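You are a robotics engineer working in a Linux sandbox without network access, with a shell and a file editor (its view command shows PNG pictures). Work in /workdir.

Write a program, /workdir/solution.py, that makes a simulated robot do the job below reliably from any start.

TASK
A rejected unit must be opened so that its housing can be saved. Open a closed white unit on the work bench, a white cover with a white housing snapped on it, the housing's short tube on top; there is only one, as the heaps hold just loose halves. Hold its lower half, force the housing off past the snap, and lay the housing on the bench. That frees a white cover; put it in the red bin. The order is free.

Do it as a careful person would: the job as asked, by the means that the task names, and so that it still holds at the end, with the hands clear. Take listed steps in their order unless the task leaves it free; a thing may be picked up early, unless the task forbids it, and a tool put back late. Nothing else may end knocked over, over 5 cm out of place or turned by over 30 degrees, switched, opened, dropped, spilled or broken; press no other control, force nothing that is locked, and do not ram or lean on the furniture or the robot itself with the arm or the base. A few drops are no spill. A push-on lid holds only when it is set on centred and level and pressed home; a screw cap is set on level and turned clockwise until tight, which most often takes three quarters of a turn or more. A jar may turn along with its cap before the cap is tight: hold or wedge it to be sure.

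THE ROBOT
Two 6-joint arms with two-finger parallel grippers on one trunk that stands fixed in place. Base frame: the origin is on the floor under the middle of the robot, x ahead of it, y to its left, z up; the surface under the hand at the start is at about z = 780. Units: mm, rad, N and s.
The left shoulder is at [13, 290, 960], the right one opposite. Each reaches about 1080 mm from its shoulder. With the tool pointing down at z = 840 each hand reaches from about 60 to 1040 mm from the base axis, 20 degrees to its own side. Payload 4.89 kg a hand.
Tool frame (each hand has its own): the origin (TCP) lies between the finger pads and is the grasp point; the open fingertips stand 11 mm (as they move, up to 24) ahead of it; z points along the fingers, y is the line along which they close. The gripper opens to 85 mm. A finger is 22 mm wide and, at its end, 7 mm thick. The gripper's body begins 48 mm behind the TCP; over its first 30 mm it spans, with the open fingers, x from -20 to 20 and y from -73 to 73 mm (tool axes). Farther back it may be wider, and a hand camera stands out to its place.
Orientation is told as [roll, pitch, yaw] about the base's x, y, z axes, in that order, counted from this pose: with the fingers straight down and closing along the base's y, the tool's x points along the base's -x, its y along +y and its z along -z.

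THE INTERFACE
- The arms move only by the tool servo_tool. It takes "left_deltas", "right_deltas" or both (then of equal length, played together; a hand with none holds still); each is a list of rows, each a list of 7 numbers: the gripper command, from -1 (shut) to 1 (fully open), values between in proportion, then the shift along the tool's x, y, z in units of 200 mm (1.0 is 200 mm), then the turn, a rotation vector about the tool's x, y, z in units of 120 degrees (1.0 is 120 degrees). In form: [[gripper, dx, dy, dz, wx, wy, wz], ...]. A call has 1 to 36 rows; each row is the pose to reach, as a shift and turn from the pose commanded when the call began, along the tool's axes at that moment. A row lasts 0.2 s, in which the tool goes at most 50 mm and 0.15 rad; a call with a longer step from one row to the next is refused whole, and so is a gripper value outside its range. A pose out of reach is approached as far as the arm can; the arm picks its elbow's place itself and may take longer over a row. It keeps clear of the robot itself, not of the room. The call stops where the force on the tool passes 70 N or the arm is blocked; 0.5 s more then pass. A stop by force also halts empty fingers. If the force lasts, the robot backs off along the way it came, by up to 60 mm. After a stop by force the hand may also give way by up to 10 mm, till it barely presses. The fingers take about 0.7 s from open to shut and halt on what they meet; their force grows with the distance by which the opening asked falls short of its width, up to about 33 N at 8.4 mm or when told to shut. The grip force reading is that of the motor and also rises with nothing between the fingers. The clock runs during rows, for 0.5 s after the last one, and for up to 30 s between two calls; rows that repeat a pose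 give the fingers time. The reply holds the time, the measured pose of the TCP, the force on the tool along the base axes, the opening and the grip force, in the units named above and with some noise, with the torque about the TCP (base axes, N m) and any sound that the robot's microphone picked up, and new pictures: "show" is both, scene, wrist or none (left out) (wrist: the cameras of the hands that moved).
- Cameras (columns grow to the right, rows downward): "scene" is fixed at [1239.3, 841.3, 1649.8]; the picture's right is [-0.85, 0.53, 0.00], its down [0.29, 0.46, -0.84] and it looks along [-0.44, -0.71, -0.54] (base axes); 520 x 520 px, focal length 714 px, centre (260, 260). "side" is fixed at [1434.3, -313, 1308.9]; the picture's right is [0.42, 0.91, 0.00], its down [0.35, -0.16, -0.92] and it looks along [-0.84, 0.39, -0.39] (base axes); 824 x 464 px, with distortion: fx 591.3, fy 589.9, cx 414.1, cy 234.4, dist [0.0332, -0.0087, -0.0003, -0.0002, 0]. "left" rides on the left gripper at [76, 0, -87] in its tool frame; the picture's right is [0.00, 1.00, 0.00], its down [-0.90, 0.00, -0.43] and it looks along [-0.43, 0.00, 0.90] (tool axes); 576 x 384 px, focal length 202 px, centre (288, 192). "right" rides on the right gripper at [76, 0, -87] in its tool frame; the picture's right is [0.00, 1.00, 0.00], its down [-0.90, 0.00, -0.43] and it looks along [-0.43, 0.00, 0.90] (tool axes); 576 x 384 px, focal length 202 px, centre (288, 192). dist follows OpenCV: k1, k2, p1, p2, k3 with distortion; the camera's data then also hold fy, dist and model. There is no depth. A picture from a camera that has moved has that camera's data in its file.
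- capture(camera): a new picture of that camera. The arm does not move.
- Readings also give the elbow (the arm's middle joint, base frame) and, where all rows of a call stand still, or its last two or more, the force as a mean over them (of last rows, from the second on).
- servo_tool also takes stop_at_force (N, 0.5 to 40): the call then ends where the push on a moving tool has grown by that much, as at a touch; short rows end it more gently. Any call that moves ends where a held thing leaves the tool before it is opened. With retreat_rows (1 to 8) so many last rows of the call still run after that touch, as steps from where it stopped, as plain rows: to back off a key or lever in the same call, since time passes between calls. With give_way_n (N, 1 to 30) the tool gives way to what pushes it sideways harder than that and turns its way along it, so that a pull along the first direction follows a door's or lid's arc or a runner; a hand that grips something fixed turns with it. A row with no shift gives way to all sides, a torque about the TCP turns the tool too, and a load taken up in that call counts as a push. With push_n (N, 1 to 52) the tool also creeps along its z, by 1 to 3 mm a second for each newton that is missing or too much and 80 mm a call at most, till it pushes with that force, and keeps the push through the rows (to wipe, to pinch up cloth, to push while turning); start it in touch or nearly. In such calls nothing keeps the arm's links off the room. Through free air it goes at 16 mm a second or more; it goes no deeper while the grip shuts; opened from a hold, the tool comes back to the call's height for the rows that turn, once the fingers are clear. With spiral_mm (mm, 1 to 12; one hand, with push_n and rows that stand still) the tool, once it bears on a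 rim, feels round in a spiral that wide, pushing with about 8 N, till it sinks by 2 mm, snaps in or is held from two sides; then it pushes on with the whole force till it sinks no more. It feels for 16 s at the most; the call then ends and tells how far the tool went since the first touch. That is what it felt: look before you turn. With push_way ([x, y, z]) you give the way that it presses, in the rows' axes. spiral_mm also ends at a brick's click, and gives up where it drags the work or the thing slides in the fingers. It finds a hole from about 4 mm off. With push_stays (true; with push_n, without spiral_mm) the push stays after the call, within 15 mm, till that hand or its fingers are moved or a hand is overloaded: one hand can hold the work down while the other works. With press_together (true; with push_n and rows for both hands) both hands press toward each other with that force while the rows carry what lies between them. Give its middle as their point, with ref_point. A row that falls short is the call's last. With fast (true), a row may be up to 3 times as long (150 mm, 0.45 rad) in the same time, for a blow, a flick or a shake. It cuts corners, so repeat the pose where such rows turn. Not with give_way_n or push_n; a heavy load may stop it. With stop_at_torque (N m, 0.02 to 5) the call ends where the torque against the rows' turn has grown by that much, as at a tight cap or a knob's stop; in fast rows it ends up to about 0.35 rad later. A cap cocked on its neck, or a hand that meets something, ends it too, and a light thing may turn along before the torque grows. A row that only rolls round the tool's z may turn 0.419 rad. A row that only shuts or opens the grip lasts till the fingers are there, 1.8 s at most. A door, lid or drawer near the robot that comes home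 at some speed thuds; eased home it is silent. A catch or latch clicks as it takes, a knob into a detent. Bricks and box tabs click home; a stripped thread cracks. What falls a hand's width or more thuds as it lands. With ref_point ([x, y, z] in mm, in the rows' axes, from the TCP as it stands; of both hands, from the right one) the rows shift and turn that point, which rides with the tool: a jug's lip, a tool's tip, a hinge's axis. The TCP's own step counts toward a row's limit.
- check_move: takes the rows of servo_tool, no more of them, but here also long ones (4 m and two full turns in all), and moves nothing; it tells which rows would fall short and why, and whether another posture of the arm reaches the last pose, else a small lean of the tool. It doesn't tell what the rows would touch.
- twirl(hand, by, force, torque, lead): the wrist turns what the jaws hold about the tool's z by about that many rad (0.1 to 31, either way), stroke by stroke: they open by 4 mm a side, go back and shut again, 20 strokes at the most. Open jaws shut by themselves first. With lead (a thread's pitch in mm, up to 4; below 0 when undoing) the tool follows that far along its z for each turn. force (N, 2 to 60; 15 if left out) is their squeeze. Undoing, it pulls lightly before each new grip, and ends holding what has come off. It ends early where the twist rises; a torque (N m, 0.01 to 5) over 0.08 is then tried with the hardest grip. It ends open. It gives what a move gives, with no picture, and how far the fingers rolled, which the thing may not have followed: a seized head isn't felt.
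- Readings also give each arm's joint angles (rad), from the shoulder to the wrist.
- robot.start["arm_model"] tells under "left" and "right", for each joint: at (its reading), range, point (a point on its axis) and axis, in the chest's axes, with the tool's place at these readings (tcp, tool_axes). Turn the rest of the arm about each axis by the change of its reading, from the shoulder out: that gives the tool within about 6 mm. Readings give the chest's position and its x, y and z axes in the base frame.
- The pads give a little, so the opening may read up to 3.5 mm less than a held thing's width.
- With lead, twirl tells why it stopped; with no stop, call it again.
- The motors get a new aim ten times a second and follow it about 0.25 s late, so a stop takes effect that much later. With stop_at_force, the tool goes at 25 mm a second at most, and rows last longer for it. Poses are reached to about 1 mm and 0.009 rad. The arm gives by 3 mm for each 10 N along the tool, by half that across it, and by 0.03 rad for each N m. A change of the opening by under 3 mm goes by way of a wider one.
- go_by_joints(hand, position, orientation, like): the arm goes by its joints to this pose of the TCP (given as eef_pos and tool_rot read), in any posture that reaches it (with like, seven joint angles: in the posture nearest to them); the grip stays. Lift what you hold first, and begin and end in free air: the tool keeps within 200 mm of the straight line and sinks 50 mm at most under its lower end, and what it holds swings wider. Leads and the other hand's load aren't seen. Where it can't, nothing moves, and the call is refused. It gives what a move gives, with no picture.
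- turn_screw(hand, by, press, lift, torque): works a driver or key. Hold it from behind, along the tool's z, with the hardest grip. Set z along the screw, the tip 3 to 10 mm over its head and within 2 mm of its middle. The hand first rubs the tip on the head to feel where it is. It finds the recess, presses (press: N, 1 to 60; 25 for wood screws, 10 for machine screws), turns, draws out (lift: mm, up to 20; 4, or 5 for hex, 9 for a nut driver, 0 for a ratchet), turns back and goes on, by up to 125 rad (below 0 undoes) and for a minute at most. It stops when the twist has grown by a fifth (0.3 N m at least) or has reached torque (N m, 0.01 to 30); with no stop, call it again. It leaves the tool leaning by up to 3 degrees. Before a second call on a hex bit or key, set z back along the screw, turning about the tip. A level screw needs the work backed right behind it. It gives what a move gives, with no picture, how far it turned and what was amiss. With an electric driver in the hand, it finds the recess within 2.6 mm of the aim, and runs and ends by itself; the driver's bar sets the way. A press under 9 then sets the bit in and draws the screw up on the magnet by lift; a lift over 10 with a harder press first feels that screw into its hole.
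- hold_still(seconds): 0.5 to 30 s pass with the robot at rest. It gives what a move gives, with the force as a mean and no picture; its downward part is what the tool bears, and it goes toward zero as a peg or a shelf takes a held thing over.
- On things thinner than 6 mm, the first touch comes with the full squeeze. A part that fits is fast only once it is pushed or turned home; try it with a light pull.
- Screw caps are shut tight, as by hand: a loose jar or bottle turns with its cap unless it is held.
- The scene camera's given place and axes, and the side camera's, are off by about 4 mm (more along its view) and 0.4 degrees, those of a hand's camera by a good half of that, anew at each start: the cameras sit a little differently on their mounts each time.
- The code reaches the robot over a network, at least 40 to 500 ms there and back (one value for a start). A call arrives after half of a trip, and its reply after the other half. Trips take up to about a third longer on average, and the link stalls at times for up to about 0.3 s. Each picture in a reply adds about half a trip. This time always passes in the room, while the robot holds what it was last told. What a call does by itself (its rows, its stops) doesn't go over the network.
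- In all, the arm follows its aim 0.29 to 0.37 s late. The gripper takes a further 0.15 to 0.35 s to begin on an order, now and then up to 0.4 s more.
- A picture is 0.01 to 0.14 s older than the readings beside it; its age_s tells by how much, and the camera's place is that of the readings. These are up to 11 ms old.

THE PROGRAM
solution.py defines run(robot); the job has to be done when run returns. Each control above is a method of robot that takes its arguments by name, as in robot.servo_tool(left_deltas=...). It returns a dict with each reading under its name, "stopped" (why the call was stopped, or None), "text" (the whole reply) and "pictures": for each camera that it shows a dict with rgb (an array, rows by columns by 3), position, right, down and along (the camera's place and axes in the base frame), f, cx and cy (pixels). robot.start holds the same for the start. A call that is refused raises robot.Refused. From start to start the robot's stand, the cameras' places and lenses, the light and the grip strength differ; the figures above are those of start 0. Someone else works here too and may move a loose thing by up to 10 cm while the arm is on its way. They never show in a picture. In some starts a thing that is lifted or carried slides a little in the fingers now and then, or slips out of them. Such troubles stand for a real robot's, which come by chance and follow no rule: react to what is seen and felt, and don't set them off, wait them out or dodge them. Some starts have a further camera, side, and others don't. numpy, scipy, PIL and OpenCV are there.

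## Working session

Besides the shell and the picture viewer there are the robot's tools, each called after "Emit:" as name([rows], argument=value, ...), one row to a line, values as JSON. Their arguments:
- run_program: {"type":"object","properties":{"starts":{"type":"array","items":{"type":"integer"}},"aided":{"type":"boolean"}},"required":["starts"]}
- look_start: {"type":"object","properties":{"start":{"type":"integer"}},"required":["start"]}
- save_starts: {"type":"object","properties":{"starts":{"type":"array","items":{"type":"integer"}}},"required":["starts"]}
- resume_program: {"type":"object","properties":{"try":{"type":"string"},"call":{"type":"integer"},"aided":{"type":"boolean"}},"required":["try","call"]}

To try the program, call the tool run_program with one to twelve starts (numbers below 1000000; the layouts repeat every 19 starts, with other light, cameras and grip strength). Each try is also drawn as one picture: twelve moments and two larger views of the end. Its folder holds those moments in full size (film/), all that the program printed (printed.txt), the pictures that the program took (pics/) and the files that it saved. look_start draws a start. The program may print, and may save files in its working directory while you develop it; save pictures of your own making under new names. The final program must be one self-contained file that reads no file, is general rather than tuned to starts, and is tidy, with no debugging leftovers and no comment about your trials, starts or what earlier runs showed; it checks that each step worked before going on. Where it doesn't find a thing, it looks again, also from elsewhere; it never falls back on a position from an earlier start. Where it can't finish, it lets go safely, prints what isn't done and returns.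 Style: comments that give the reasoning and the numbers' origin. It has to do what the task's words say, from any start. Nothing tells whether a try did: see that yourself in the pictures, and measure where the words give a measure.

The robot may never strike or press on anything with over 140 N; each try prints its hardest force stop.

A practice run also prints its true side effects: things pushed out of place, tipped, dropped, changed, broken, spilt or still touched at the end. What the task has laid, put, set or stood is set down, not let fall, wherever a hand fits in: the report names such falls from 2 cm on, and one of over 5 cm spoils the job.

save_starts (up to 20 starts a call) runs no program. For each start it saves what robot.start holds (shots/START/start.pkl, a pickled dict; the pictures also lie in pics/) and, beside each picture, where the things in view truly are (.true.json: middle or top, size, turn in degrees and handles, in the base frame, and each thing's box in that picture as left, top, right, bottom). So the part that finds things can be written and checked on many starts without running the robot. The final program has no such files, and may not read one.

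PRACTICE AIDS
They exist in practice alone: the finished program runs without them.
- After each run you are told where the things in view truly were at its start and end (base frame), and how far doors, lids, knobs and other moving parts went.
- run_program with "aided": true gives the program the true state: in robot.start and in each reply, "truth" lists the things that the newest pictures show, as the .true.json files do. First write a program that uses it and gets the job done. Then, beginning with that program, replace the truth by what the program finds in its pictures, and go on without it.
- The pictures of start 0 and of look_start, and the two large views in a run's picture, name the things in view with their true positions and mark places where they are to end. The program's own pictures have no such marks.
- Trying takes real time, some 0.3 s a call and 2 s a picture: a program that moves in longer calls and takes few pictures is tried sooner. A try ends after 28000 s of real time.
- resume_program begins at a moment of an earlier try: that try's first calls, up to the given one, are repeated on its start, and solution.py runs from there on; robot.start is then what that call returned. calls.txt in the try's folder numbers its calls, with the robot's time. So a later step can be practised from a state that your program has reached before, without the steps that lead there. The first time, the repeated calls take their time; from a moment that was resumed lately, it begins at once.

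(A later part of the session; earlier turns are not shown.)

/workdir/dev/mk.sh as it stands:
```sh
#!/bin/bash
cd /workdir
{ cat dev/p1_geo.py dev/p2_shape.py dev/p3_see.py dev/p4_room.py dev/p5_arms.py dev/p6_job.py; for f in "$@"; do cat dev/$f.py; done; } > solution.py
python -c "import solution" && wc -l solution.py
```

Emit:
run_program(starts=[56,57,58,59,61,64,67,68,70,71,72,75], aided=true)

```text
start 56: the program ran to its end; ended at 269 s after 168 calls; force stops 0; side effects: none; picture: runs/056_start56/film.png
truly, at the start (base frame, mm): plastic cover middle [541.0, -157.0, 789.0], turned -89.0 degrees; reject bin middle [850.0, 115.0, 842.0], turned -90.0 degrees; spray bottle trigger middle [720.0, -353.0, 1005.0], turned to -0.0 degrees (shut 0.0, open 20.0); plastic housing middle [545.0, -147.0, 814.0], turned -89.0 degrees; spray bottle middle [720.0, -390.0, 915.0], turned -90.0 degrees; empty tape core middle [680.0, 0.0, 785.0], turned -90.0 degrees
truly, at the end (base frame, mm): plastic cover middle [844.0, 101.0, 793.0], turned 90.0 degrees; reject bin middle [850.0, 115.0, 842.0], turned -90.0 degrees; spray bottle trigger middle [720.0, -353.0, 1005.0], turned to -0.0 degrees (shut 0.0, open 20.0); plastic housing middle [531.0, -168.0, 797.0], turned -90.0 degrees; spray bottle middle [720.0, -390.0, 915.0], turned -90.0 degrees
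truly, parts that move: spray bottle trigger turns from 0 (shut) to 20 (open) degrees: -0 at the start, -0 to -0 on the way, -0 at the end; ink pad lid turns from 180 (shut) to 0 (open) degrees: -0 at the start, -0 to -0 on the way, -0 at the end; top bench drawer unit drawer slides from 0 (shut) to 455 (open) mm: 0 at the start, 0 to 0 on the way, 0 at the end

start 57: the program ran to its end; ended at 332 s after 194 calls; force stops 0; side effects: none; picture: runs/056_start57/film.png
truly, at the start (base frame, mm): plastic cover middle [641.0, -157.0, 789.0], turned -89.0 degrees; reject bin middle [950.0, 115.0, 842.0], turned -90.0 degrees; spray bottle trigger middle [820.0, -354.0, 1005.0], turned to -0.0 degrees (shut 0.0, open 20.0); plastic housing middle [645.0, -147.0, 814.0], turned -89.0 degrees; spray bottle middle [820.0, -390.0, 915.0], turned -90.0 degrees
truly, at the end (base frame, mm): plastic cover middle [970.0, 94.0, 793.0], turned 94.0 degrees; reject bin middle [952.0, 115.0, 842.0], turned -90.0 degrees; plastic housing middle [595.0, -166.0, 797.0], turned -85.0 degrees; spray bottle trigger middle [820.0, -354.0, 1005.0], turned to -0.0 degrees (shut 0.0, open 20.0)
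truly, parts that move: spray bottle trigger turns from 0 (shut) to 20 (open) degrees: -0 at the start, -0 to -0 on the way, -0 at the end; ink pad lid turns from 180 (shut) to 0 (open) degrees: -0 at the start, -0 to -0 on the way, -0 at the end; top bench drawer unit drawer slides from 0 (shut) to 455 (open) mm: 0 at the start, 0 to 0 on the way, 0 at the end

start 58: the program ran to its end; ended at 178 s after 107 calls; force stops 0; side effects: none; picture: runs/056_start58/film.png
truly, at the start (base frame, mm): plastic cover middle [591.0, -157.0, 789.0], turned -89.0 degrees; reject bin middle [900.0, 115.0, 842.0], turned -90.0 degrees; spray bottle trigger middle [770.0, -353.0, 1005.0], turned to -0.0 degrees (shut 0.0, open 20.0); plastic housing middle [595.0, -147.0, 814.0], turned -89.0 degrees; spray bottle middle [770.0, -390.0, 915.0], turned -90.0 degrees
truly, at the end (base frame, mm): plastic cover middle [896.0, 95.0, 793.0], turned 89.0 degrees; reject bin middle [900.0, 115.0, 842.0], turned -90.0 degrees; spray bottle trigger middle [770.0, -353.0, 1005.0], turned to -0.0 degrees (shut 0.0, open 20.0); plastic housing middle [580.0, -168.0, 797.0], turned -89.0 degrees; spray bottle middle [770.0, -390.0, 915.0], turned -90.0 degrees
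truly, parts that move: spray bottle trigger turns from 0 (shut) to 20 (open) degrees: -0 at the start, -0 to -0 on the way, -0 at the end; ink pad lid turns from 180 (shut) to 0 (open) degrees: -0 at the start, -0 to -0 on the way, -0 at the end

start 59: the program ran to its end; ended at 267 s after 164 calls; force stops 0; side effects: none; picture: runs/056_start59/film.png
truly, at the start (base frame, mm): plastic cover middle [541.0, -157.0, 789.0], turned -89.0 degrees; reject bin middle [850.0, 115.0, 842.0], turned -90.0 degrees; spray bottle trigger middle [720.0, -353.0, 1005.0], turned to -0.0 degrees (shut 0.0, open 20.0); plastic housing middle [545.0, -147.0, 814.0], turned -89.0 degrees; spray bottle middle [720.0, -390.0, 915.0], turned -90.0 degrees; empty tape core middle [680.0, 0.0, 785.0], turned -90.0 degrees; plastic cover middle [755.0, 367.0, 805.0], turned -71.0 degrees; ink pad middle [729.0, -250.0, 784.0], turned -90.0 degrees
truly, at the end (base frame, mm): plastic cover middle [870.0, 96.0, 793.0], turned 98.0 degrees; reject bin middle [850.0, 115.0, 842.0], turned -90.0 degrees; spray bottle trigger middle [720.0, -353.0, 1005.0], turned to -0.0 degrees (shut 0.0, open 20.0); plastic housing middle [530.0, -167.0, 797.0], turned -90.0 degrees; spray bottle middle [720.0, -390.0, 915.0], turned -90.0 degrees
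truly, parts that move: spray bottle trigger turns from 0 (shut) to 20 (open) degrees: -0 at the start, -0 to -0 on the way, -0 at the end; ink pad lid turns from 180 (shut) to 0 (open) degrees: -0 at the start, -0 to -0 on the way, -0 at the end; top bench drawer unit drawer slides from 0 (shut) to 455 (open) mm: 0 at the start, 0 to 0 on the way, 0 at the end

start 61: the program ran to its end; ended at 356 s after 239 calls; force stops 0; side effects: tape ring was pushed out of place; picture: runs/056_start61/film.png
truly, at the start (base frame, mm): plastic cover middle [591.0, -157.0, 789.0], turned -89.0 degrees; reject bin middle [900.0, 115.0, 842.0], turned -90.0 degrees; spray bottle trigger middle [770.0, -354.0, 1005.0], turned to -0.0 degrees (shut 0.0, open 20.0); plastic housing middle [595.0, -147.0, 814.0], turned -89.0 degrees; spray bottle middle [770.0, -390.0, 915.0], turned -90.0 degrees
truly, at the end (base frame, mm): plastic cover middle [897.0, 97.0, 793.0], turned 91.0 degrees; reject bin middle [900.0, 115.0, 842.0], turned -90.0 degrees; plastic housing middle [574.0, -167.0, 797.0], turned -90.0 degrees; spray bottle trigger middle [770.0, -354.0, 1005.0], turned to -0.0 degrees (shut 0.0, open 20.0); spray bottle middle [770.0, -390.0, 915.0], turned -90.0 degrees
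truly, parts that move: spray bottle trigger turns from 0 (shut) to 20 (open) degrees: -0 at the start, -0 to -0 on the way, -0 at the end; ink pad lid turns from 180 (shut) to 0 (open) degrees: -0 at the start, -0 to -0 on the way, -0 at the end

start 64: the program ran to its end; ended at 287 s after 172 calls; force stops 0; side effects: none; picture: runs/056_start64/film.png
truly, at the start (base frame, mm): plastic cover middle [591.0, -157.0, 789.0], turned -89.0 degrees; reject bin middle [900.0, 115.0, 842.0], turned -90.0 degrees; spray bottle trigger middle [770.0, -354.0, 1005.0], turned to -0.0 degrees (shut 0.0, open 20.0); plastic housing middle [595.0, -147.0, 814.0], turned -89.0 degrees; spray bottle middle [770.0, -390.0, 915.0], turned -90.0 degrees
truly, at the end (base frame, mm): plastic cover middle [897.0, 137.0, 793.0], turned -82.0 degrees; reject bin middle [900.0, 115.0, 842.0], turned -90.0 degrees; plastic housing middle [574.0, -164.0, 797.0], turned -90.0 degrees; spray bottle trigger middle [770.0, -354.0, 1005.0], turned to -0.0 degrees (shut 0.0, open 20.0); spray bottle middle [770.0, -390.0, 915.0], turned -90.0 degrees
truly, parts that move: spray bottle trigger turns from 0 (shut) to 20 (open) degrees: -0 at the start, -0 to -0 on the way, -0 at the end; ink pad lid turns from 180 (shut) to 0 (open) degrees: -0 at the start, -0 to -0 on the way, -0 at the end

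start 67: the program ran to its end; ended at 288 s after 169 calls; force stops 0; side effects: none; picture: runs/056_start67/film.png
truly, at the start (base frame, mm): plastic cover middle [591.0, -157.0, 789.0], turned -89.0 degrees; reject bin middle [900.0, 115.0, 842.0], turned -90.0 degrees; spray bottle trigger middle [770.0, -354.0, 1005.0], turned to -0.0 degrees (shut 0.0, open 20.0); spray bottle middle [770.0, -390.0, 915.0], turned -90.0 degrees; plastic housing middle [595.0, -147.0, 814.0], turned -89.0 degrees; empty tape core middle [730.0, 0.0, 785.0], turned -90.0 degrees
truly, at the end (base frame, mm): plastic cover middle [914.0, 137.0, 793.0], turned -86.0 degrees; reject bin middle [900.0, 115.0, 842.0], turned -90.0 degrees; plastic housing middle [553.0, -164.0, 797.0], turned -91.0 degrees; spray bottle trigger middle [770.0, -354.0, 1005.0], turned to -0.0 degrees (shut 0.0, open 20.0); spray bottle middle [770.0, -390.0, 915.0], turned -90.0 degrees
truly, parts that move: spray bottle trigger turns from 0 (shut) to 20 (open) degrees: -0 at the start, -0 to -0 on the way, -0 at the end; ink pad lid turns from 180 (shut) to 0 (open) degrees: -0 at the start, -0 to -0 on the way, -0 at the end

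start 68: the program ran to its end; ended at 313 s after 188 calls; force stops 0; side effects: none; picture: runs/056_start68/film.png
truly, at the start (base frame, mm): plastic cover middle [541.0, -157.0, 789.0], turned -89.0 degrees; reject bin middle [850.0, 115.0, 842.0], turned -90.0 degrees; spray bottle trigger middle [720.0, -353.0, 1005.0], turned to -0.0 degrees (shut 0.0, open 20.0); spray bottle middle [720.0, -390.0, 915.0], turned -90.0 degrees; plastic housing middle [545.0, -147.0, 814.0], turned -89.0 degrees; empty tape core middle [680.0, 0.0, 785.0], turned -90.0 degrees; plastic cover middle [755.0, 367.0, 805.0], turned -71.0 degrees; ink pad middle [729.0, -250.0, 784.0], turned -90.0 degrees
truly, at the end (base frame, mm): plastic cover middle [850.0, 91.0, 793.0], turned 91.0 degrees; reject bin middle [850.0, 115.0, 842.0], turned -90.0 degrees; spray bottle trigger middle [720.0, -353.0, 1005.0], turned to -0.0 degrees (shut 0.0, open 20.0); plastic housing middle [506.0, -173.0, 797.0], turned -91.0 degrees; spray bottle middle [720.0, -390.0, 915.0], turned -90.0 degrees
truly, parts that move: spray bottle trigger turns from 0 (shut) to 20 (open) degrees: -0 at the start, -0 to -0 on the way, -0 at the end; ink pad lid turns from 180 (shut) to 0 (open) degrees: -0 at the start, -0 to -0 on the way, -0 at the end

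start 70: the program ran to its end; ended at 232 s after 139 calls; force stops 0; side effects: none; picture: runs/056_start70/film.png
truly, at the start (base frame, mm): plastic cover middle [541.0, -157.0, 789.0], turned -89.0 degrees; reject bin middle [850.0, 115.0, 842.0], turned -90.0 degrees; spray bottle trigger middle [720.0, -353.0, 1005.0], turned to -0.0 degrees (shut 0.0, open 20.0); plastic cover middle [755.0, 367.0, 805.0], turned -71.0 degrees; plastic housing middle [545.0, -147.0, 814.0], turned -89.0 degrees; plastic cover middle [831.0, 435.0, 854.0], turned 115.0 degrees; plastic cover middle [800.0, 366.0, 809.0], turned -25.0 degrees
truly, at the end (base frame, mm): plastic cover middle [840.0, 125.0, 793.0], turned -86.0 degrees; reject bin middle [850.0, 115.0, 842.0], turned -90.0 degrees; spray bottle trigger middle [720.0, -353.0, 1005.0], turned to -0.0 degrees (shut 0.0, open 20.0); plastic housing middle [530.0, -169.0, 797.0], turned -92.0 degrees; spray bottle middle [720.0, -390.0, 915.0], turned -90.0 degrees
truly, parts that move: spray bottle trigger turns from 0 (shut) to 20 (open) degrees: -0 at the start, -0 to -0 on the way, -0 at the end; ink pad lid turns from 180 (shut) to 0 (open) degrees: -0 at the start, -0 to -0 on the way, -0 at the end

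start 71: the program ran to its end; ended at 320 s after 201 calls; force stops 0; side effects: none; picture: runs/056_start71/film.png
truly, at the start (base frame, mm): plastic cover middle [591.0, -157.0, 789.0], turned -89.0 degrees; reject bin middle [900.0, 115.0, 842.0], turned -90.0 degrees; spray bottle trigger middle [770.0, -353.0, 1005.0], turned to -0.0 degrees (shut 0.0, open 20.0); plastic housing middle [595.0, -147.0, 814.0], turned -89.0 degrees; spray bottle middle [770.0, -390.0, 915.0], turned -90.0 degrees; ink pad middle [779.0, -250.0, 784.0], turned -90.0 degrees; lot card middle [785.0, -105.0, 781.0], turned -87.0 degrees; empty tape core middle [730.0, 0.0, 785.0], turned -90.0 degrees
truly, at the end (base frame, mm): plastic cover middle [899.0, 134.0, 793.0], turned -86.0 degrees; reject bin middle [900.0, 115.0, 842.0], turned -90.0 degrees; spray bottle trigger middle [770.0, -353.0, 1005.0], turned to -0.0 degrees (shut 0.0, open 20.0); plastic housing middle [582.0, -163.0, 797.0], turned -90.0 degrees; spray bottle middle [770.0, -390.0, 915.0], turned -90.0 degrees
truly, parts that move: spray bottle trigger turns from 0 (shut) to 20 (open) degrees: -0 at the start, -0 to -0 on the way, -0 at the end; ink pad lid turns from 180 (shut) to 0 (open) degrees: -0 at the start, -0 to -0 on the way, -0 at the end

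start 72: the program ran to its end; ended at 278 s after 167 calls; force stops 0; side effects: none; picture: runs/056_start72/film.png
truly, at the start (base frame, mm): plastic cover middle [541.0, -157.0, 789.0], turned -89.0 degrees; reject bin middle [850.0, 115.0, 842.0], turned -90.0 degrees; spray bottle trigger middle [720.0, -353.0, 1005.0], turned to -0.0 degrees (shut 0.0, open 20.0); spray bottle middle [720.0, -390.0, 915.0], turned -90.0 degrees; plastic housing middle [545.0, -147.0, 814.0], turned -89.0 degrees; ink pad middle [729.0, -250.0, 784.0], turned -90.0 degrees; lot card middle [735.0, -105.0, 781.0], turned -87.0 degrees; ink pad lid middle [803.0, -250.0, 783.0], turned to -0.0 degrees (shut 180.0, open 0.0); empty tape core middle [680.0, 0.0, 785.0], turned -90.0 degrees; plastic cover middle [755.0, 367.0, 805.0], turned -71.0 degrees; rubber stamp middle [800.0, -10.0, 819.0], turned -90.0 degrees
truly, at the end (base frame, mm): plastic cover middle [863.0, 138.0, 793.0], turned -87.0 degrees; reject bin middle [850.0, 115.0, 842.0], turned -90.0 degrees; spray bottle trigger middle [720.0, -353.0, 1005.0], turned to -0.0 degrees (shut 0.0, open 20.0); plastic housing middle [524.0, -169.0, 797.0], turned -89.0 degrees; spray bottle middle [720.0, -390.0, 915.0], turned -90.0 degrees
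truly, parts that move: spray bottle trigger turns from 0 (shut) to 20 (open) degrees: -0 at the start, -0 to -0 on the way, -0 at the end; ink pad lid turns from 180 (shut) to 0 (open) degrees: -0 at the start, -0 to -0 on the way, -0 at the end; top bench drawer unit drawer slides from 0 (shut) to 455 (open) mm: 0 at the start, 0 to 0 on the way, 0 at the end

start 75: the program ran to its end; ended at 264 s after 131 calls; force stops 0; side effects: none; picture: runs/056_start75/film.png
truly, at the start (base frame, mm): plastic cover middle [541.0, -157.0, 789.0], turned -89.0 degrees; reject bin middle [850.0, 115.0, 842.0], turned -90.0 degrees; spray bottle trigger middle [720.0, -353.0, 1005.0], turned to -0.0 degrees (shut 0.0, open 20.0); plastic housing middle [545.0, -147.0, 814.0], turned -89.0 degrees; spray bottle middle [720.0, -390.0, 915.0], turned -90.0 degrees
truly, at the end (base frame, mm): plastic cover middle [861.0, 133.0, 793.0], turned -87.0 degrees; reject bin middle [850.0, 115.0, 842.0], turned -90.0 degrees; spray bottle trigger middle [720.0, -353.0, 1005.0], turned to -0.0 degrees (shut 0.0, open 20.0); plastic housing middle [528.0, -166.0, 797.0], turned -90.0 degrees; spray bottle middle [720.0, -390.0, 915.0], turned -90.0 degrees
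truly, parts that move: spray bottle trigger turns from 0 (shut) to 20 (open) degrees: -0 at the start, -0 to -0 on the way, -0 at the end; ink pad lid turns from 180 (shut) to 0 (open) degrees: -0 at the start, -0 to -0 on the way, -0 at the end
```

```bash
cd /workdir; for s in 56 57 58 59 61 64 67 68 70 71 72 75; do echo "== $s $(head -1 runs/056_start$s/dev.txt | cut -d/ -f1)"; awk '/^lean/{f=1} f' runs/056_start$s/dev.txt | grep -E ">>|drag_clear|hover" | cut -c1-100 | sed 's/Setback: //'; done
```

```text
== 56 CASE ('ring', (35, -30, 150)) 
136.0 >> left on the ring
166.6 hover cover [714.4 -29.8 789.5] n[-7.7 -2.1 99.7] u[-89.7  43.8  -6. ]
178.9 hover cover [714.2 -30.  790. ] n[-8.  -0.5 99.7] u[-89.5  44.   -7. ]
200.9 drag_clear [706.7 -38.1 833.3] -> [676.1 -48.6 799. ]
200.9 >> something is in the left hand's way
217.5 hover cover [685.2 -38.  789.8] n[-9.6 -0.9 99.5] u[-86.2  50.1  -7.9]
268.7 >> Done: housing on the bench, cover in the red bin.
== 57 CASE ('ring', (10, 110, 40)) 
146.6 >> left on the ring
217.9 hover cover [793.5 112.5 797. ] n[-38.3  18.6  90.5] u[51.2 85.8  4. ]
241.8 >> the left hand fell short of its aim
274.2 hover cover [792.  120.8 790.1] n[-11.2  13.6  98.4] u[ 18.3  97.7 -11.4]
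332.2 >> Done: housing on the bench, cover in the red bin.
== 58 CASE ('ring', (15, 100, 250)) 
132.8 >> the left hand fell short of its aim
136.6 >> the left hand fell short of its aim
178.0 >> Done: housing on the bench, cover in the red bin.
== 59 CASE ('ring', (10, 215, 150)) 
143.1 >> left on the ring
171.9 hover cover [693.4 214.4 789. ] n[-16.1  -7.5  98.4] u[-86.8  48.5 -10.5]
194.1 drag_clear [682.1 203.4 830.8] -> [653.2 242.3 797. ]
194.1 >> there was no room to take the cover; it has been slid into the open
211.4 hover cover [660.3 246.4 788.9] n[-16.8  -8.   98.2] u[-87.9  46.4 -11.3]
266.6 >> Done: housing on the bench, cover in the red bin.
== 61 CASE ('ring', (20, 0, 210)) 
138.1 >> left on the ring
171.2 hover cover [753.2  -4.1 789.4] n[ 0.6 -5.4 99.9] u[-78.7 -61.6  -2.9]
195.0 drag_clear [758.8 -13.5 832.7] -> [702.9  10.5 798.4]
195.0 >> there was no room to take the cover; it has been slid into the open
210.7 hover cover [704.8  14.7 789.4] n[ -1.1  -2.9 100. ] u[-91.7 -39.7  -2.2]
221.3 hover cover [705.2  14.5 789.5] n[-2.6 -4.9 99.8] u[-91.2 -40.8  -4.4]
240.5 drag_clear [707.5   4.3 833. ] -> [692.1  36.9 798.6]
240.5 >> something is in the left hand's way
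259.2 hover cover [690.7  39.3 789.3] n[-0.9 -4.5 99.9] u[-83.7 -54.7  -3.2]
269.9 hover cover [691.1  39.1 789.4] n[-1.  -4.  99.9] u[-83.6 -54.7  -3. ]
289.7 drag_clear [695.4  29.9 832.9] -> [683.   -1.4 798.5]
289.7 >> something is in the left hand's way
306.3 hover cover [681.7   9.5 789.7] n[  3.3 -17.7  98.4] u[-80.1 -59.4  -8. ]
355.5 >> Done: housing on the bench, cover in the red bin.
== 64 CASE ('ring', (20, 10, 60)) 
144.5 >> left on the ring
176.4 hover cover [748.1  11.3 789.1] n[-1.7  9.7 99.5] u[61.9 78.3 -6.6]
202.7 drag_clear [740.5  21.1 832. ] -> [706.6  23.7 797.8]
202.7 >> there was no room to take the cover; it has been slid into the open
230.8 hover cover [714.6  12.8 789.1] n[-1.6 18.7 98.2] u[ 64.1  75.6 -13.3]
286.7 >> Done: housing on the bench, cover in the red bin.
== 67 CASE ('ring', (12, 18, 5)) 
147.0 >> left on the ring
178.0 hover cover [745.1  14.2 788.8] n[11.3 14.8 98.2] u[ 99.3  -0.1 -11.5]
204.2 drag_clear [750.1  29.5 830.5] -> [694.   53.9 796.8]
204.2 >> there was no room to take the cover; it has been slid into the open
232.5 hover cover [698.1  42.8 788.9] n[ 7.6 15.8 98.4] u[ 97.6  18.8 -10.6]
287.9 >> Done: housing on the bench, cover in the red bin.
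== 68 CASE ('ring', (25, -5, 160)) 
147.8 >> left on the ring
184.3 hover cover [706.8  -7.4 789.4] n[-4.5 -2.2 99.9] u[-95.5  29.5  -3.7]
197.2 hover cover [707.1  -7.4 789.7] n[-4.4 -1.1 99.9] u[-95.4  29.7  -3.9]
220.9 drag_clear [702.4 -16.3 833.2] -> [670.3  -6.1 798.9]
220.9 >> something is in the left hand's way
254.5 hover cover [680.7  -1.4 789.2] n[-6.1 -2.4 99.8] u[-85.9  51.   -4. ]
313.1 >> Done: housing on the bench, cover in the red bin.
== 70 CASE ('ring', (15, 225, 0)) 
142.7 >> left on the ring
172.8 hover cover [690.1 224.3 789.3] n[10.  15.7 98.2] u[99.5 -2.2 -9.8]
232.4 >> Done: housing on the bench, cover in the red bin.
== 71 CASE ('ring', (15, 5, -20)) 
141.4 >> left on the ring
171.6 hover cover [745.    8.3 789. ] n[14.9 10.1 98.4] u[ 93.4 -34.  -10.6]
194.4 drag_clear [754.5  21.  830.8] -> [715.   38.  796.9]
194.4 >> there was no room to take the cover; it has been slid into the open
221.1 hover cover [720.5  28.1 789.2] n[ 8.4 17.1 98.2] u[ 98.7  11.9 -10.5]
244.3 drag_clear [723.2  44.3 830.7] -> [687.4  50.5 797. ]
244.3 >> there was no room to take the cover; it has been slid into the open
264.3 hover cover [692.3  39.4 789.3] n[ 4.2 18.5 98.2] u[ 94.   32.6 -10.2]
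319.5 >> Done: housing on the bench, cover in the red bin.
== 72 CASE ('ring', (15, 15, 0)) 
142.7 >> left on the ring
172.9 hover cover [699.2  15.4 789.2] n[13.4 15.1 97.9] u[ 98.1 -15.8 -11. ]
197.9 drag_clear [706.4  30.6 830.6] -> [645.9  58.6 796.9]
197.9 >> there was no room to take the cover; it has been slid into the open
225.7 hover cover [650.2  50.9 789.2] n[ 7.6 18.1 98.1] u[ 98.1  16.2 -10.6]
278.0 >> Done: housing on the bench, cover in the red bin.
== 75 CASE ('ring', (10, 20, 90)) 
162.3 >> left on the ring
198.9 hover cover [685.3  16.6 789.2] n[-6.3  5.5 99.6] u[ 4.8 99.7 -5.2]
263.5 >> Done: housing on the bench, cover in the red bin.
```

```bash
cd /workdir; dev/mk.sh; rm -f dev.txt; grep -nE "truth|open\(|pickle|_dev|TODO|start [0-9]|trial" solution.py; awk 'length>120' solution.py | wc -l; python -m pyflakes solution.py 2>&1 | head; diff dev/final_b.py solution.py
```

```text
1309 solution.py
0
python3.13: No module named pyflakes
944c944
<         """Slide a cover that lies too close to something into the open.  The shut
---
>         """Slide a cover that lies too close to something toward the open.  The shut
947c947,951
<         way = self.map.way_out(apply(at, COVER.middle)[:2], 110)
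---
>         out = unit(self.map.way_out(apply(at, COVER.middle)[:2], 110))
>         # No farther than the grasp needs, as a thing under the cover may be drawn
>         # along.  The play in the hole and the arm's give use up to 12 mm of the way.
>         way = out * next((length for length in range(35, 110, 5)
>                           if self.flats_grasp(shifted(at, (length - 12) * out)) is not None), 110)
1188a1193,1195
>         past_gate = (inverse(self.bin) @ self.tool("left"))[0, 3] - gate[0, 3]
>         if past_gate > 20:      # straight back first, or the cover may catch a side wall's corner
>             self.go(step=25.0, left=shifted(self.tool("left"), -past_gate * self.bin[:3, 0]))
```

Emit:
run_program(starts=[79,80,81,82,83,84,85,86,87,88,89,90], aided=false)

```text
start 79: the program ran to its end; ended at 131 s after 73 calls; force stops 0; side effects: none; picture: runs/057_start79/film.png
truly, at the start (base frame, mm): plastic cover middle [641.0, -157.0, 789.0], turned -89.0 degrees; reject bin middle [950.0, 115.0, 842.0], turned -90.0 degrees; spray bottle trigger middle [820.0, -354.0, 1005.0], turned to -0.0 degrees (shut 0.0, open 20.0); spray bottle middle [820.0, -390.0, 915.0], turned -90.0 degrees; plastic housing middle [645.0, -147.0, 814.0], turned -89.0 degrees; ink pad middle [829.0, -250.0, 784.0], turned -90.0 degrees
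truly, at the end (base frame, mm): plastic cover middle [968.0, 110.0, 794.0], turned 84.0 degrees; reject bin middle [950.0, 115.0, 842.0], turned -90.0 degrees; plastic housing middle [594.0, -113.0, 797.0], turned -91.0 degrees; spray bottle trigger middle [820.0, -354.0, 1005.0], turned to -0.0 degrees (shut 0.0, open 20.0)
truly, parts that move: spray bottle trigger turns from 0 (shut) to 20 (open) degrees: -0 at the start, -0 to -0 on the way, -0 at the end; ink pad lid turns from 180 (shut) to 0 (open) degrees: -0 at the start, -0 to -0 on the way, -0 at the end; top bench drawer unit drawer slides from 0 (shut) to 455 (open) mm: 0 at the start, 0 to 0 on the way, 0 at the end
Done: housing on the bench, cover in the red bin.

start 80: the program ran to its end; ended at 123 s after 74 calls; force stops 0; side effects: none; picture: runs/057_start80/film.png
truly, at the start (base frame, mm): plastic cover middle [591.0, -157.0, 789.0], turned -89.0 degrees; reject bin middle [900.0, 115.0, 842.0], turned -90.0 degrees; spray bottle trigger middle [770.0, -354.0, 1005.0], turned to -0.0 degrees (shut 0.0, open 20.0); plastic housing middle [595.0, -147.0, 814.0], turned -89.0 degrees
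truly, at the end (base frame, mm): plastic cover middle [922.0, 114.0, 794.0], turned 83.0 degrees; reject bin middle [900.0, 115.0, 842.0], turned -90.0 degrees; spray bottle trigger middle [770.0, -354.0, 1005.0], turned to -0.0 degrees (shut 0.0, open 20.0); plastic housing middle [539.0, -113.0, 797.0], turned -90.0 degrees; spray bottle middle [770.0, -390.0, 915.0], turned -90.0 degrees
truly, parts that move: spray bottle trigger turns from 0 (shut) to 20 (open) degrees: -0 at the start, -0 to -0 on the way, -0 at the end; ink pad lid turns from 180 (shut) to 0 (open) degrees: -0 at the start, -0 to -0 on the way, -0 at the end
Done: housing on the bench, cover in the red bin.

start 81: the program ran to its end; ended at 116 s after 69 calls; force stops 0; side effects: none; picture: runs/057_start81/film.png
truly, at the start (base frame, mm): plastic cover middle [541.0, -157.0, 789.0], turned -89.0 degrees; reject bin middle [850.0, 115.0, 842.0], turned -90.0 degrees; spray bottle trigger middle [720.0, -353.0, 1005.0], turned to -0.0 degrees (shut 0.0, open 20.0); spray bottle middle [720.0, -390.0, 915.0], turned -90.0 degrees; plastic housing middle [545.0, -147.0, 814.0], turned -89.0 degrees; empty tape core middle [680.0, 0.0, 785.0], turned -90.0 degrees; plastic cover middle [755.0, 367.0, 805.0], turned -71.0 degrees
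truly, at the end (base frame, mm): plastic cover middle [833.0, 143.0, 793.0], turned -76.0 degrees; reject bin middle [850.0, 115.0, 842.0], turned -90.0 degrees; spray bottle trigger middle [720.0, -353.0, 1005.0], turned to -0.0 degrees (shut 0.0, open 20.0); plastic housing middle [529.0, -112.0, 797.0], turned -90.0 degrees; spray bottle middle [720.0, -390.0, 915.0], turned -90.0 degrees
truly, parts that move: spray bottle trigger turns from 0 (shut) to 20 (open) degrees: -0 at the start, -0 to -0 on the way, -0 at the end; ink pad lid turns from 180 (shut) to 0 (open) degrees: -0 at the start, -0 to -0 on the way, -0 at the end
Setback: the cover slipped out of the left hand
Done: housing on the bench, cover in the red bin.

start 82: the program ran to its end; ended at 129 s after 76 calls; force stops 0; side effects: none; picture: runs/057_start82/film.png
truly, at the start (base frame, mm): plastic cover middle [641.0, -157.0, 789.0], turned -89.0 degrees; reject bin middle [950.0, 115.0, 842.0], turned -90.0 degrees; spray bottle trigger middle [820.0, -354.0, 1005.0], turned to -0.0 degrees (shut 0.0, open 20.0); plastic housing middle [645.0, -147.0, 814.0], turned -89.0 degrees; spray bottle middle [820.0, -390.0, 915.0], turned -90.0 degrees
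truly, at the end (base frame, mm): plastic cover middle [966.0, 110.0, 794.0], turned 81.0 degrees; reject bin middle [950.0, 115.0, 842.0], turned -90.0 degrees; plastic housing middle [630.0, -112.0, 797.0], turned -90.0 degrees; spray bottle trigger middle [820.0, -354.0, 1005.0], turned to -0.0 degrees (shut 0.0, open 20.0)
truly, parts that move: spray bottle trigger turns from 0 (shut) to 20 (open) degrees: -0 at the start, -0 to -0 on the way, -0 at the end; ink pad lid turns from 180 (shut) to 0 (open) degrees: -0 at the start, -0 to -0 on the way, -0 at the end; top bench drawer unit drawer slides from 0 (shut) to 455 (open) mm: 0 at the start, 0 to 0 on the way, 0 at the end
Done: housing on the bench, cover in the red bin.

start 83: the program ran to its end; ended at 122 s after 75 calls; force stops 0; side effects: none; picture: runs/057_start83/film.png
truly, at the start (base frame, mm): plastic cover middle [591.0, -157.0, 789.0], turned -89.0 degrees; reject bin middle [900.0, 115.0, 842.0], turned -90.0 degrees; spray bottle trigger middle [770.0, -354.0, 1005.0], turned to -0.0 degrees (shut 0.0, open 20.0); plastic housing middle [595.0, -147.0, 814.0], turned -89.0 degrees; spray bottle middle [770.0, -390.0, 915.0], turned -90.0 degrees
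truly, at the end (base frame, mm): plastic cover middle [922.0, 108.0, 794.0], turned 83.0 degrees; reject bin middle [900.0, 115.0, 842.0], turned -90.0 degrees; spray bottle trigger middle [770.0, -354.0, 1005.0], turned to -0.0 degrees (shut 0.0, open 20.0); plastic housing middle [581.0, -111.0, 797.0], turned -90.0 degrees; spray bottle middle [770.0, -390.0, 915.0], turned -90.0 degrees
truly, parts that move: spray bottle trigger turns from 0 (shut) to 20 (open) degrees: -0 at the start, -0 to -0 on the way, -0 at the end; ink pad lid turns from 180 (shut) to 0 (open) degrees: -0 at the start, -0 to -0 on the way, -0 at the end
Done: housing on the bench, cover in the red bin.

start 84: the program ran to its end; ended at 236 s after 135 calls; force stops 0; side effects: none; picture: runs/057_start84/film.png
truly, at the start (base frame, mm): plastic cover middle [541.0, -157.0, 789.0], turned -89.0 degrees; reject bin middle [850.0, 115.0, 842.0], turned -90.0 degrees; spray bottle trigger middle [720.0, -353.0, 1005.0], turned to -0.0 degrees (shut 0.0, open 20.0); plastic housing middle [545.0, -147.0, 814.0], turned -89.0 degrees; spray bottle middle [720.0, -390.0, 915.0], turned -90.0 degrees; ink pad middle [729.0, -250.0, 784.0], turned -90.0 degrees; plastic cover middle [755.0, 367.0, 805.0], turned -71.0 degrees
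truly, at the end (base frame, mm): plastic cover middle [874.0, 112.0, 794.0], turned 77.0 degrees; reject bin middle [850.0, 115.0, 842.0], turned -90.0 degrees; spray bottle trigger middle [720.0, -353.0, 1005.0], turned to -0.0 degrees (shut 0.0, open 20.0); plastic housing middle [507.0, -112.0, 797.0], turned -84.0 degrees; spray bottle middle [720.0, -390.0, 915.0], turned -90.0 degrees
truly, parts that move: spray bottle trigger turns from 0 (shut) to 20 (open) degrees: -0 at the start, -0 to -0 on the way, -0 at the end; ink pad lid turns from 180 (shut) to 0 (open) degrees: -0 at the start, -0 to -0 on the way, -0 at the end; top bench drawer unit drawer slides from 0 (shut) to 455 (open) mm: 0 at the start, 0 to 0 on the way, 0 at the end
Setback: the unit slipped out of the right hand
Setback: the cover slipped out of the left hand
Setback: the left hand fell short of its aim
Setback: the cover slipped out of the left hand
Done: housing on the bench, cover in the red bin.

start 85: the program ran to its end; ended at 261 s after 138 calls; force stops 0; side effects: none; picture: runs/057_start85/film.png
truly, at the start (base frame, mm): plastic cover middle [641.0, -157.0, 789.0], turned -89.0 degrees; reject bin middle [950.0, 115.0, 842.0], turned -90.0 degrees; spray bottle trigger middle [820.0, -354.0, 1005.0], turned to -0.0 degrees (shut 0.0, open 20.0)
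truly, at the end (base frame, mm): plastic cover middle [966.0, 101.0, 794.0], turned 83.0 degrees; reject bin middle [950.0, 115.0, 842.0], turned -90.0 degrees; plastic housing middle [614.0, -109.0, 797.0], turned -91.0 degrees; spray bottle trigger middle [820.0, -354.0, 1005.0], turned to -0.0 degrees (shut 0.0, open 20.0)
truly, parts that move: spray bottle trigger turns from 0 (shut) to 20 (open) degrees: -0 at the start, -0 to -0 on the way, -0 at the end; ink pad lid turns from 180 (shut) to 0 (open) degrees: -0 at the start, -0 to -0 on the way, -0 at the end; top bench drawer unit drawer slides from 0 (shut) to 455 (open) mm: 0 at the start, 0 to 0 on the way, 0 at the end
Setback: the unit slipped out of the right hand
Setback: too little of the tube is left between the pads
Done: housing on the bench, cover in the red bin.

start 86: the program ran to its end; ended at 171 s after 96 calls; force stops 0; side effects: none; picture: runs/057_start86/film.png
truly, at the start (base frame, mm): plastic cover middle [591.0, -157.0, 789.0], turned -89.0 degrees; reject bin middle [900.0, 115.0, 842.0], turned -90.0 degrees; spray bottle trigger middle [770.0, -354.0, 1005.0], turned to -0.0 degrees (shut 0.0, open 20.0); spray bottle middle [770.0, -390.0, 915.0], turned -90.0 degrees; plastic housing middle [595.0, -147.0, 814.0], turned -89.0 degrees; ink pad middle [779.0, -250.0, 784.0], turned -90.0 degrees
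truly, at the end (base frame, mm): plastic cover middle [899.0, 136.0, 793.0], turned -87.0 degrees; reject bin middle [900.0, 115.0, 842.0], turned -90.0 degrees; spray bottle trigger middle [770.0, -354.0, 1005.0], turned to -0.0 degrees (shut 0.0, open 20.0); plastic housing middle [583.0, -169.0, 797.0], turned -90.0 degrees; spray bottle middle [770.0, -390.0, 915.0], turned -90.0 degrees
truly, parts that move: spray bottle trigger turns from 0 (shut) to 20 (open) degrees: -0 at the start, -0 to -0 on the way, -0 at the end; ink pad lid turns from 180 (shut) to 0 (open) degrees: -0 at the start, -0 to -0 on the way, -0 at the end
Done: housing on the bench, cover in the red bin.

start 87: the program ran to its end; ended at 137 s after 73 calls; force stops 0; side effects: none; picture: runs/057_start87/film.png
truly, at the start (base frame, mm): plastic cover middle [541.0, -157.0, 789.0], turned -89.0 degrees; reject bin middle [850.0, 115.0, 842.0], turned -90.0 degrees; spray bottle trigger middle [720.0, -353.0, 1005.0], turned to -0.0 degrees (shut 0.0, open 20.0); spray bottle middle [720.0, -390.0, 915.0], turned -90.0 degrees; plastic housing middle [545.0, -147.0, 814.0], turned -89.0 degrees; ink pad middle [729.0, -250.0, 784.0], turned -90.0 degrees
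truly, at the end (base frame, mm): plastic cover middle [873.0, 162.0, 810.0], turned -86.0 degrees; reject bin middle [850.0, 115.0, 842.0], turned -90.0 degrees; spray bottle trigger middle [720.0, -353.0, 1005.0], turned to -0.0 degrees (shut 0.0, open 20.0); plastic housing middle [530.0, -114.0, 797.0], turned -90.0 degrees; spray bottle middle [720.0, -390.0, 915.0], turned -90.0 degrees
truly, parts that move: spray bottle trigger turns from 0 (shut) to 20 (open) degrees: -0 at the start, -0 to -0 on the way, -0 at the end; ink pad lid turns from 180 (shut) to 0 (open) degrees: -0 at the start, -0 to -0 on the way, -0 at the end; top bench drawer unit drawer slides from 0 (shut) to 455 (open) mm: 0 at the start, 0 to 0 on the way, 0 at the end
Done: housing on the bench, cover in the red bin.

start 88: the program ran to its end; ended at 190 s after 98 calls; force stops 0; side effects: none; picture: runs/057_start88/film.png
truly, at the start (base frame, mm): plastic cover middle [591.0, -157.0, 789.0], turned -89.0 degrees; reject bin middle [900.0, 115.0, 842.0], turned -90.0 degrees; spray bottle trigger middle [770.0, -353.0, 1005.0], turned to -0.0 degrees (shut 0.0, open 20.0); plastic housing middle [595.0, -147.0, 814.0], turned -89.0 degrees
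truly, at the end (base frame, mm): plastic cover middle [893.0, 136.0, 793.0], turned -85.0 degrees; reject bin middle [900.0, 115.0, 842.0], turned -90.0 degrees; spray bottle trigger middle [770.0, -353.0, 1005.0], turned to -0.0 degrees (shut 0.0, open 20.0); plastic housing middle [580.0, -169.0, 797.0], turned -90.0 degrees; spray bottle middle [770.0, -390.0, 915.0], turned -90.0 degrees
truly, parts that move: spray bottle trigger turns from 0 (shut) to 20 (open) degrees: -0 at the start, -0 to -0 on the way, -0 at the end; ink pad lid turns from 180 (shut) to 0 (open) degrees: -0 at the start, -0 to -0 on the way, -0 at the end; top bench drawer unit drawer slides from 0 (shut) to 455 (open) mm: 0 at the start, 0 to 0 on the way, 0 at the end
Done: housing on the bench, cover in the red bin.

start 89: the program ran to its end; ended at 256 s after 132 calls; force stops 0; side effects: none; picture: runs/057_start89/film.png
truly, at the start (base frame, mm): plastic cover middle [541.0, -157.0, 789.0], turned -89.0 degrees; reject bin middle [850.0, 115.0, 842.0], turned -90.0 degrees; spray bottle trigger middle [720.0, -353.0, 1005.0], turned to -0.0 degrees (shut 0.0, open 20.0); spray bottle middle [720.0, -390.0, 915.0], turned -90.0 degrees; plastic housing middle [545.0, -147.0, 814.0], turned -89.0 degrees
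truly, at the end (base frame, mm): plastic cover middle [846.0, 137.0, 793.0], turned -86.0 degrees; reject bin middle [850.0, 115.0, 842.0], turned -90.0 degrees; spray bottle trigger middle [720.0, -353.0, 1005.0], turned to -0.0 degrees (shut 0.0, open 20.0); plastic housing middle [522.0, -162.0, 797.0], turned -93.0 degrees; spray bottle middle [720.0, -390.0, 915.0], turned -90.0 degrees
truly, parts that move: spray bottle trigger turns from 0 (shut) to 20 (open) degrees: -0 at the start, -0 to -0 on the way, -0 at the end; ink pad lid turns from 180 (shut) to 0 (open) degrees: -0 at the start, -0 to -0 on the way, -0 at the end
Setback: the unit slipped out of the right hand
Setback: the cover slipped out of the left hand
Setback: the cover slipped out of the left hand
Done: housing on the bench, cover in the red bin.

start 90: the program ran to its end; ended at 124 s after 76 calls; force stops 0; side effects: none; picture: runs/057_start90/film.png
truly, at the start (base frame, mm): plastic cover middle [591.0, -157.0, 789.0], turned -89.0 degrees; reject bin middle [900.0, 115.0, 842.0], turned -90.0 degrees; spray bottle trigger middle [770.0, -354.0, 1005.0], turned to -0.0 degrees (shut 0.0, open 20.0); plastic cover middle [805.0, 367.0, 805.0], turned -71.0 degrees; plastic housing middle [595.0, -147.0, 814.0], turned -89.0 degrees
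truly, at the end (base frame, mm): plastic cover middle [922.0, 108.0, 794.0], turned 86.0 degrees; reject bin middle [900.0, 115.0, 842.0], turned -90.0 degrees; spray bottle trigger middle [770.0, -354.0, 1005.0], turned to -0.0 degrees (shut 0.0, open 20.0); plastic housing middle [579.0, -110.0, 797.0], turned -91.0 degrees; spray bottle middle [770.0, -390.0, 915.0], turned -90.0 degrees
truly, parts that move: spray bottle trigger turns from 0 (shut) to 20 (open) degrees: -0 at the start, -0 to -0 on the way, -0 at the end; ink pad lid turns from 180 (shut) to 0 (open) degrees: -0 at the start, -0 to -0 on the way, -0 at the end; top bench drawer unit drawer slides from 0 (shut) to 455 (open) mm: 0 at the start, 0 to 0 on the way, 0 at the end
Done: housing on the bench, cover in the red bin.
```

View /workdir/runs/057_start87/film.png

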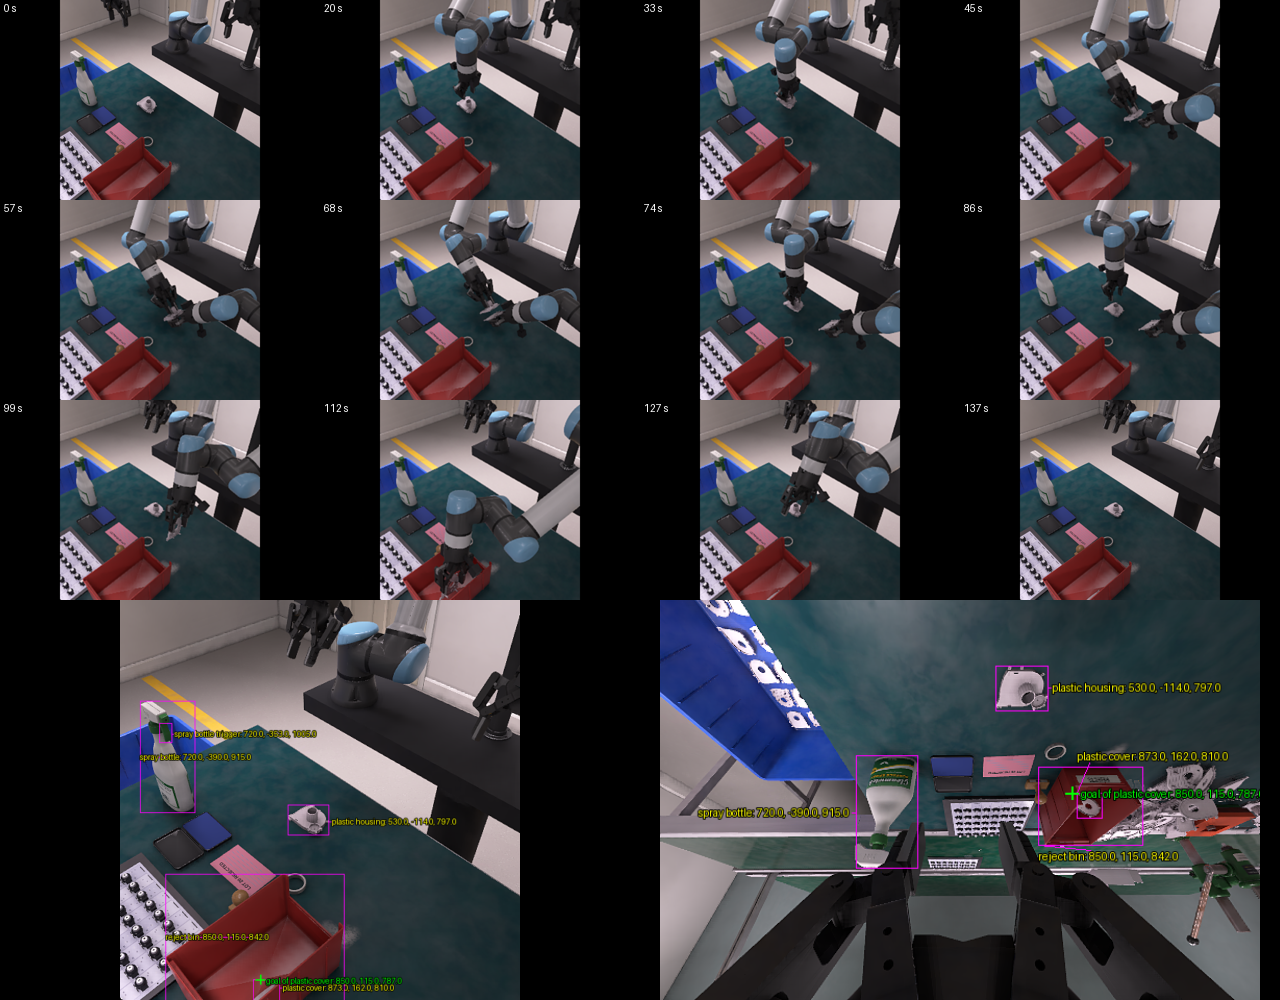

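View /workdir/runs/057_start84/film.png

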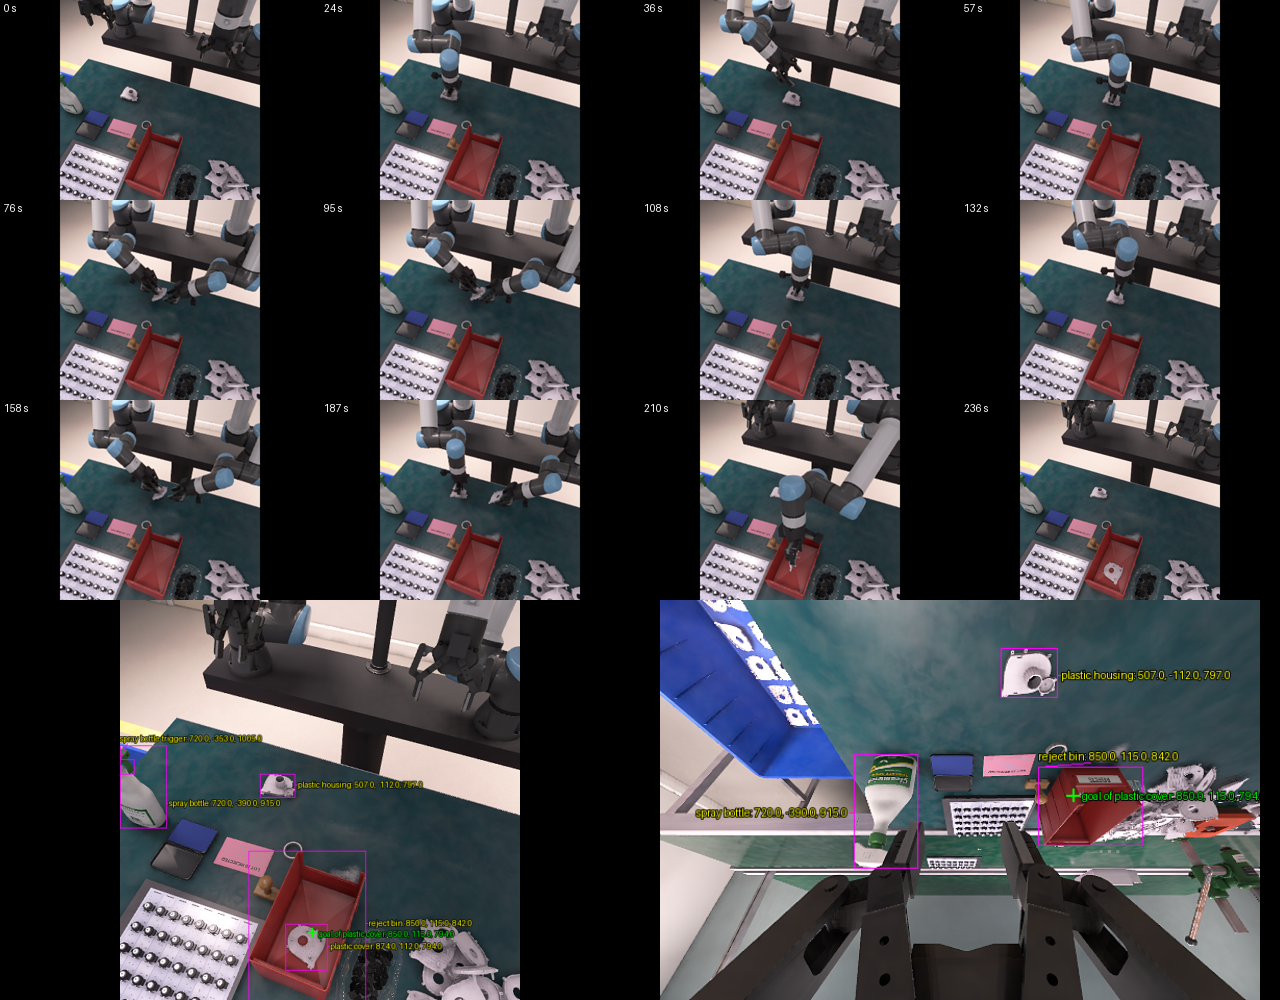

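```bash
cd /workdir; ls runs/057_start87/pics/*.png | xargs -n1 basename | tr '\n' ' '; echo; ls runs/057_start84/pics/*.png | xargs -n1 basename | tr '\n' ' '; echo; tail -28 runs/057_start87/calls.txt | tr '\n' ';'
```

```text
000_left.png 000_right.png 000_scene.png 000_side.png 002_left.png 003_right.png 008_right.png 024_left.png 025_right.png 046_right.png 054_right.png 060_right.png 066_left.png 070_left.png 085_left.png 088_left.png 091_left.png 
000_left.png 000_right.png 000_scene.png 000_side.png 003_left.png 004_right.png 009_right.png 026_left.png 027_right.png 032_right.png 048_left.png 049_right.png 072_right.png 085_left.png 086_right.png 091_right.png 105_left.png 106_right.png 124_right.png 131_right.png 136_right.png 141_left.png 145_left.png 156_left.png 159_left.png 162_left.png 
46 92.4 s capture;47 93.3 s check_move;48 95.2 s servo_tool;49 96.2 s check_move;50 99.2 s servo_tool;51 99.5 s capture;52 101.5 s check_move;53 105.0 s servo_tool;54 105.4 s capture;55 107.5 s servo_tool;56 111.7 s servo_tool;57 114.6 s servo_tool;58 116.5 s servo_tool;59 118.3 s servo_tool;60 118.6 s check_move;61 120.6 s servo_tool;62 122.5 s servo_tool;63 124.4 s servo_tool;64 124.7 s check_move;65 126.8 s servo_tool;66 127.1 s capture;67 127.9 s check_move;68 129.6 s servo_tool;69 129.8 s capture;70 130.6 s check_move;71 132.3 s servo_tool;72 132.6 s capture;73 136.8 s servo_tool;
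```

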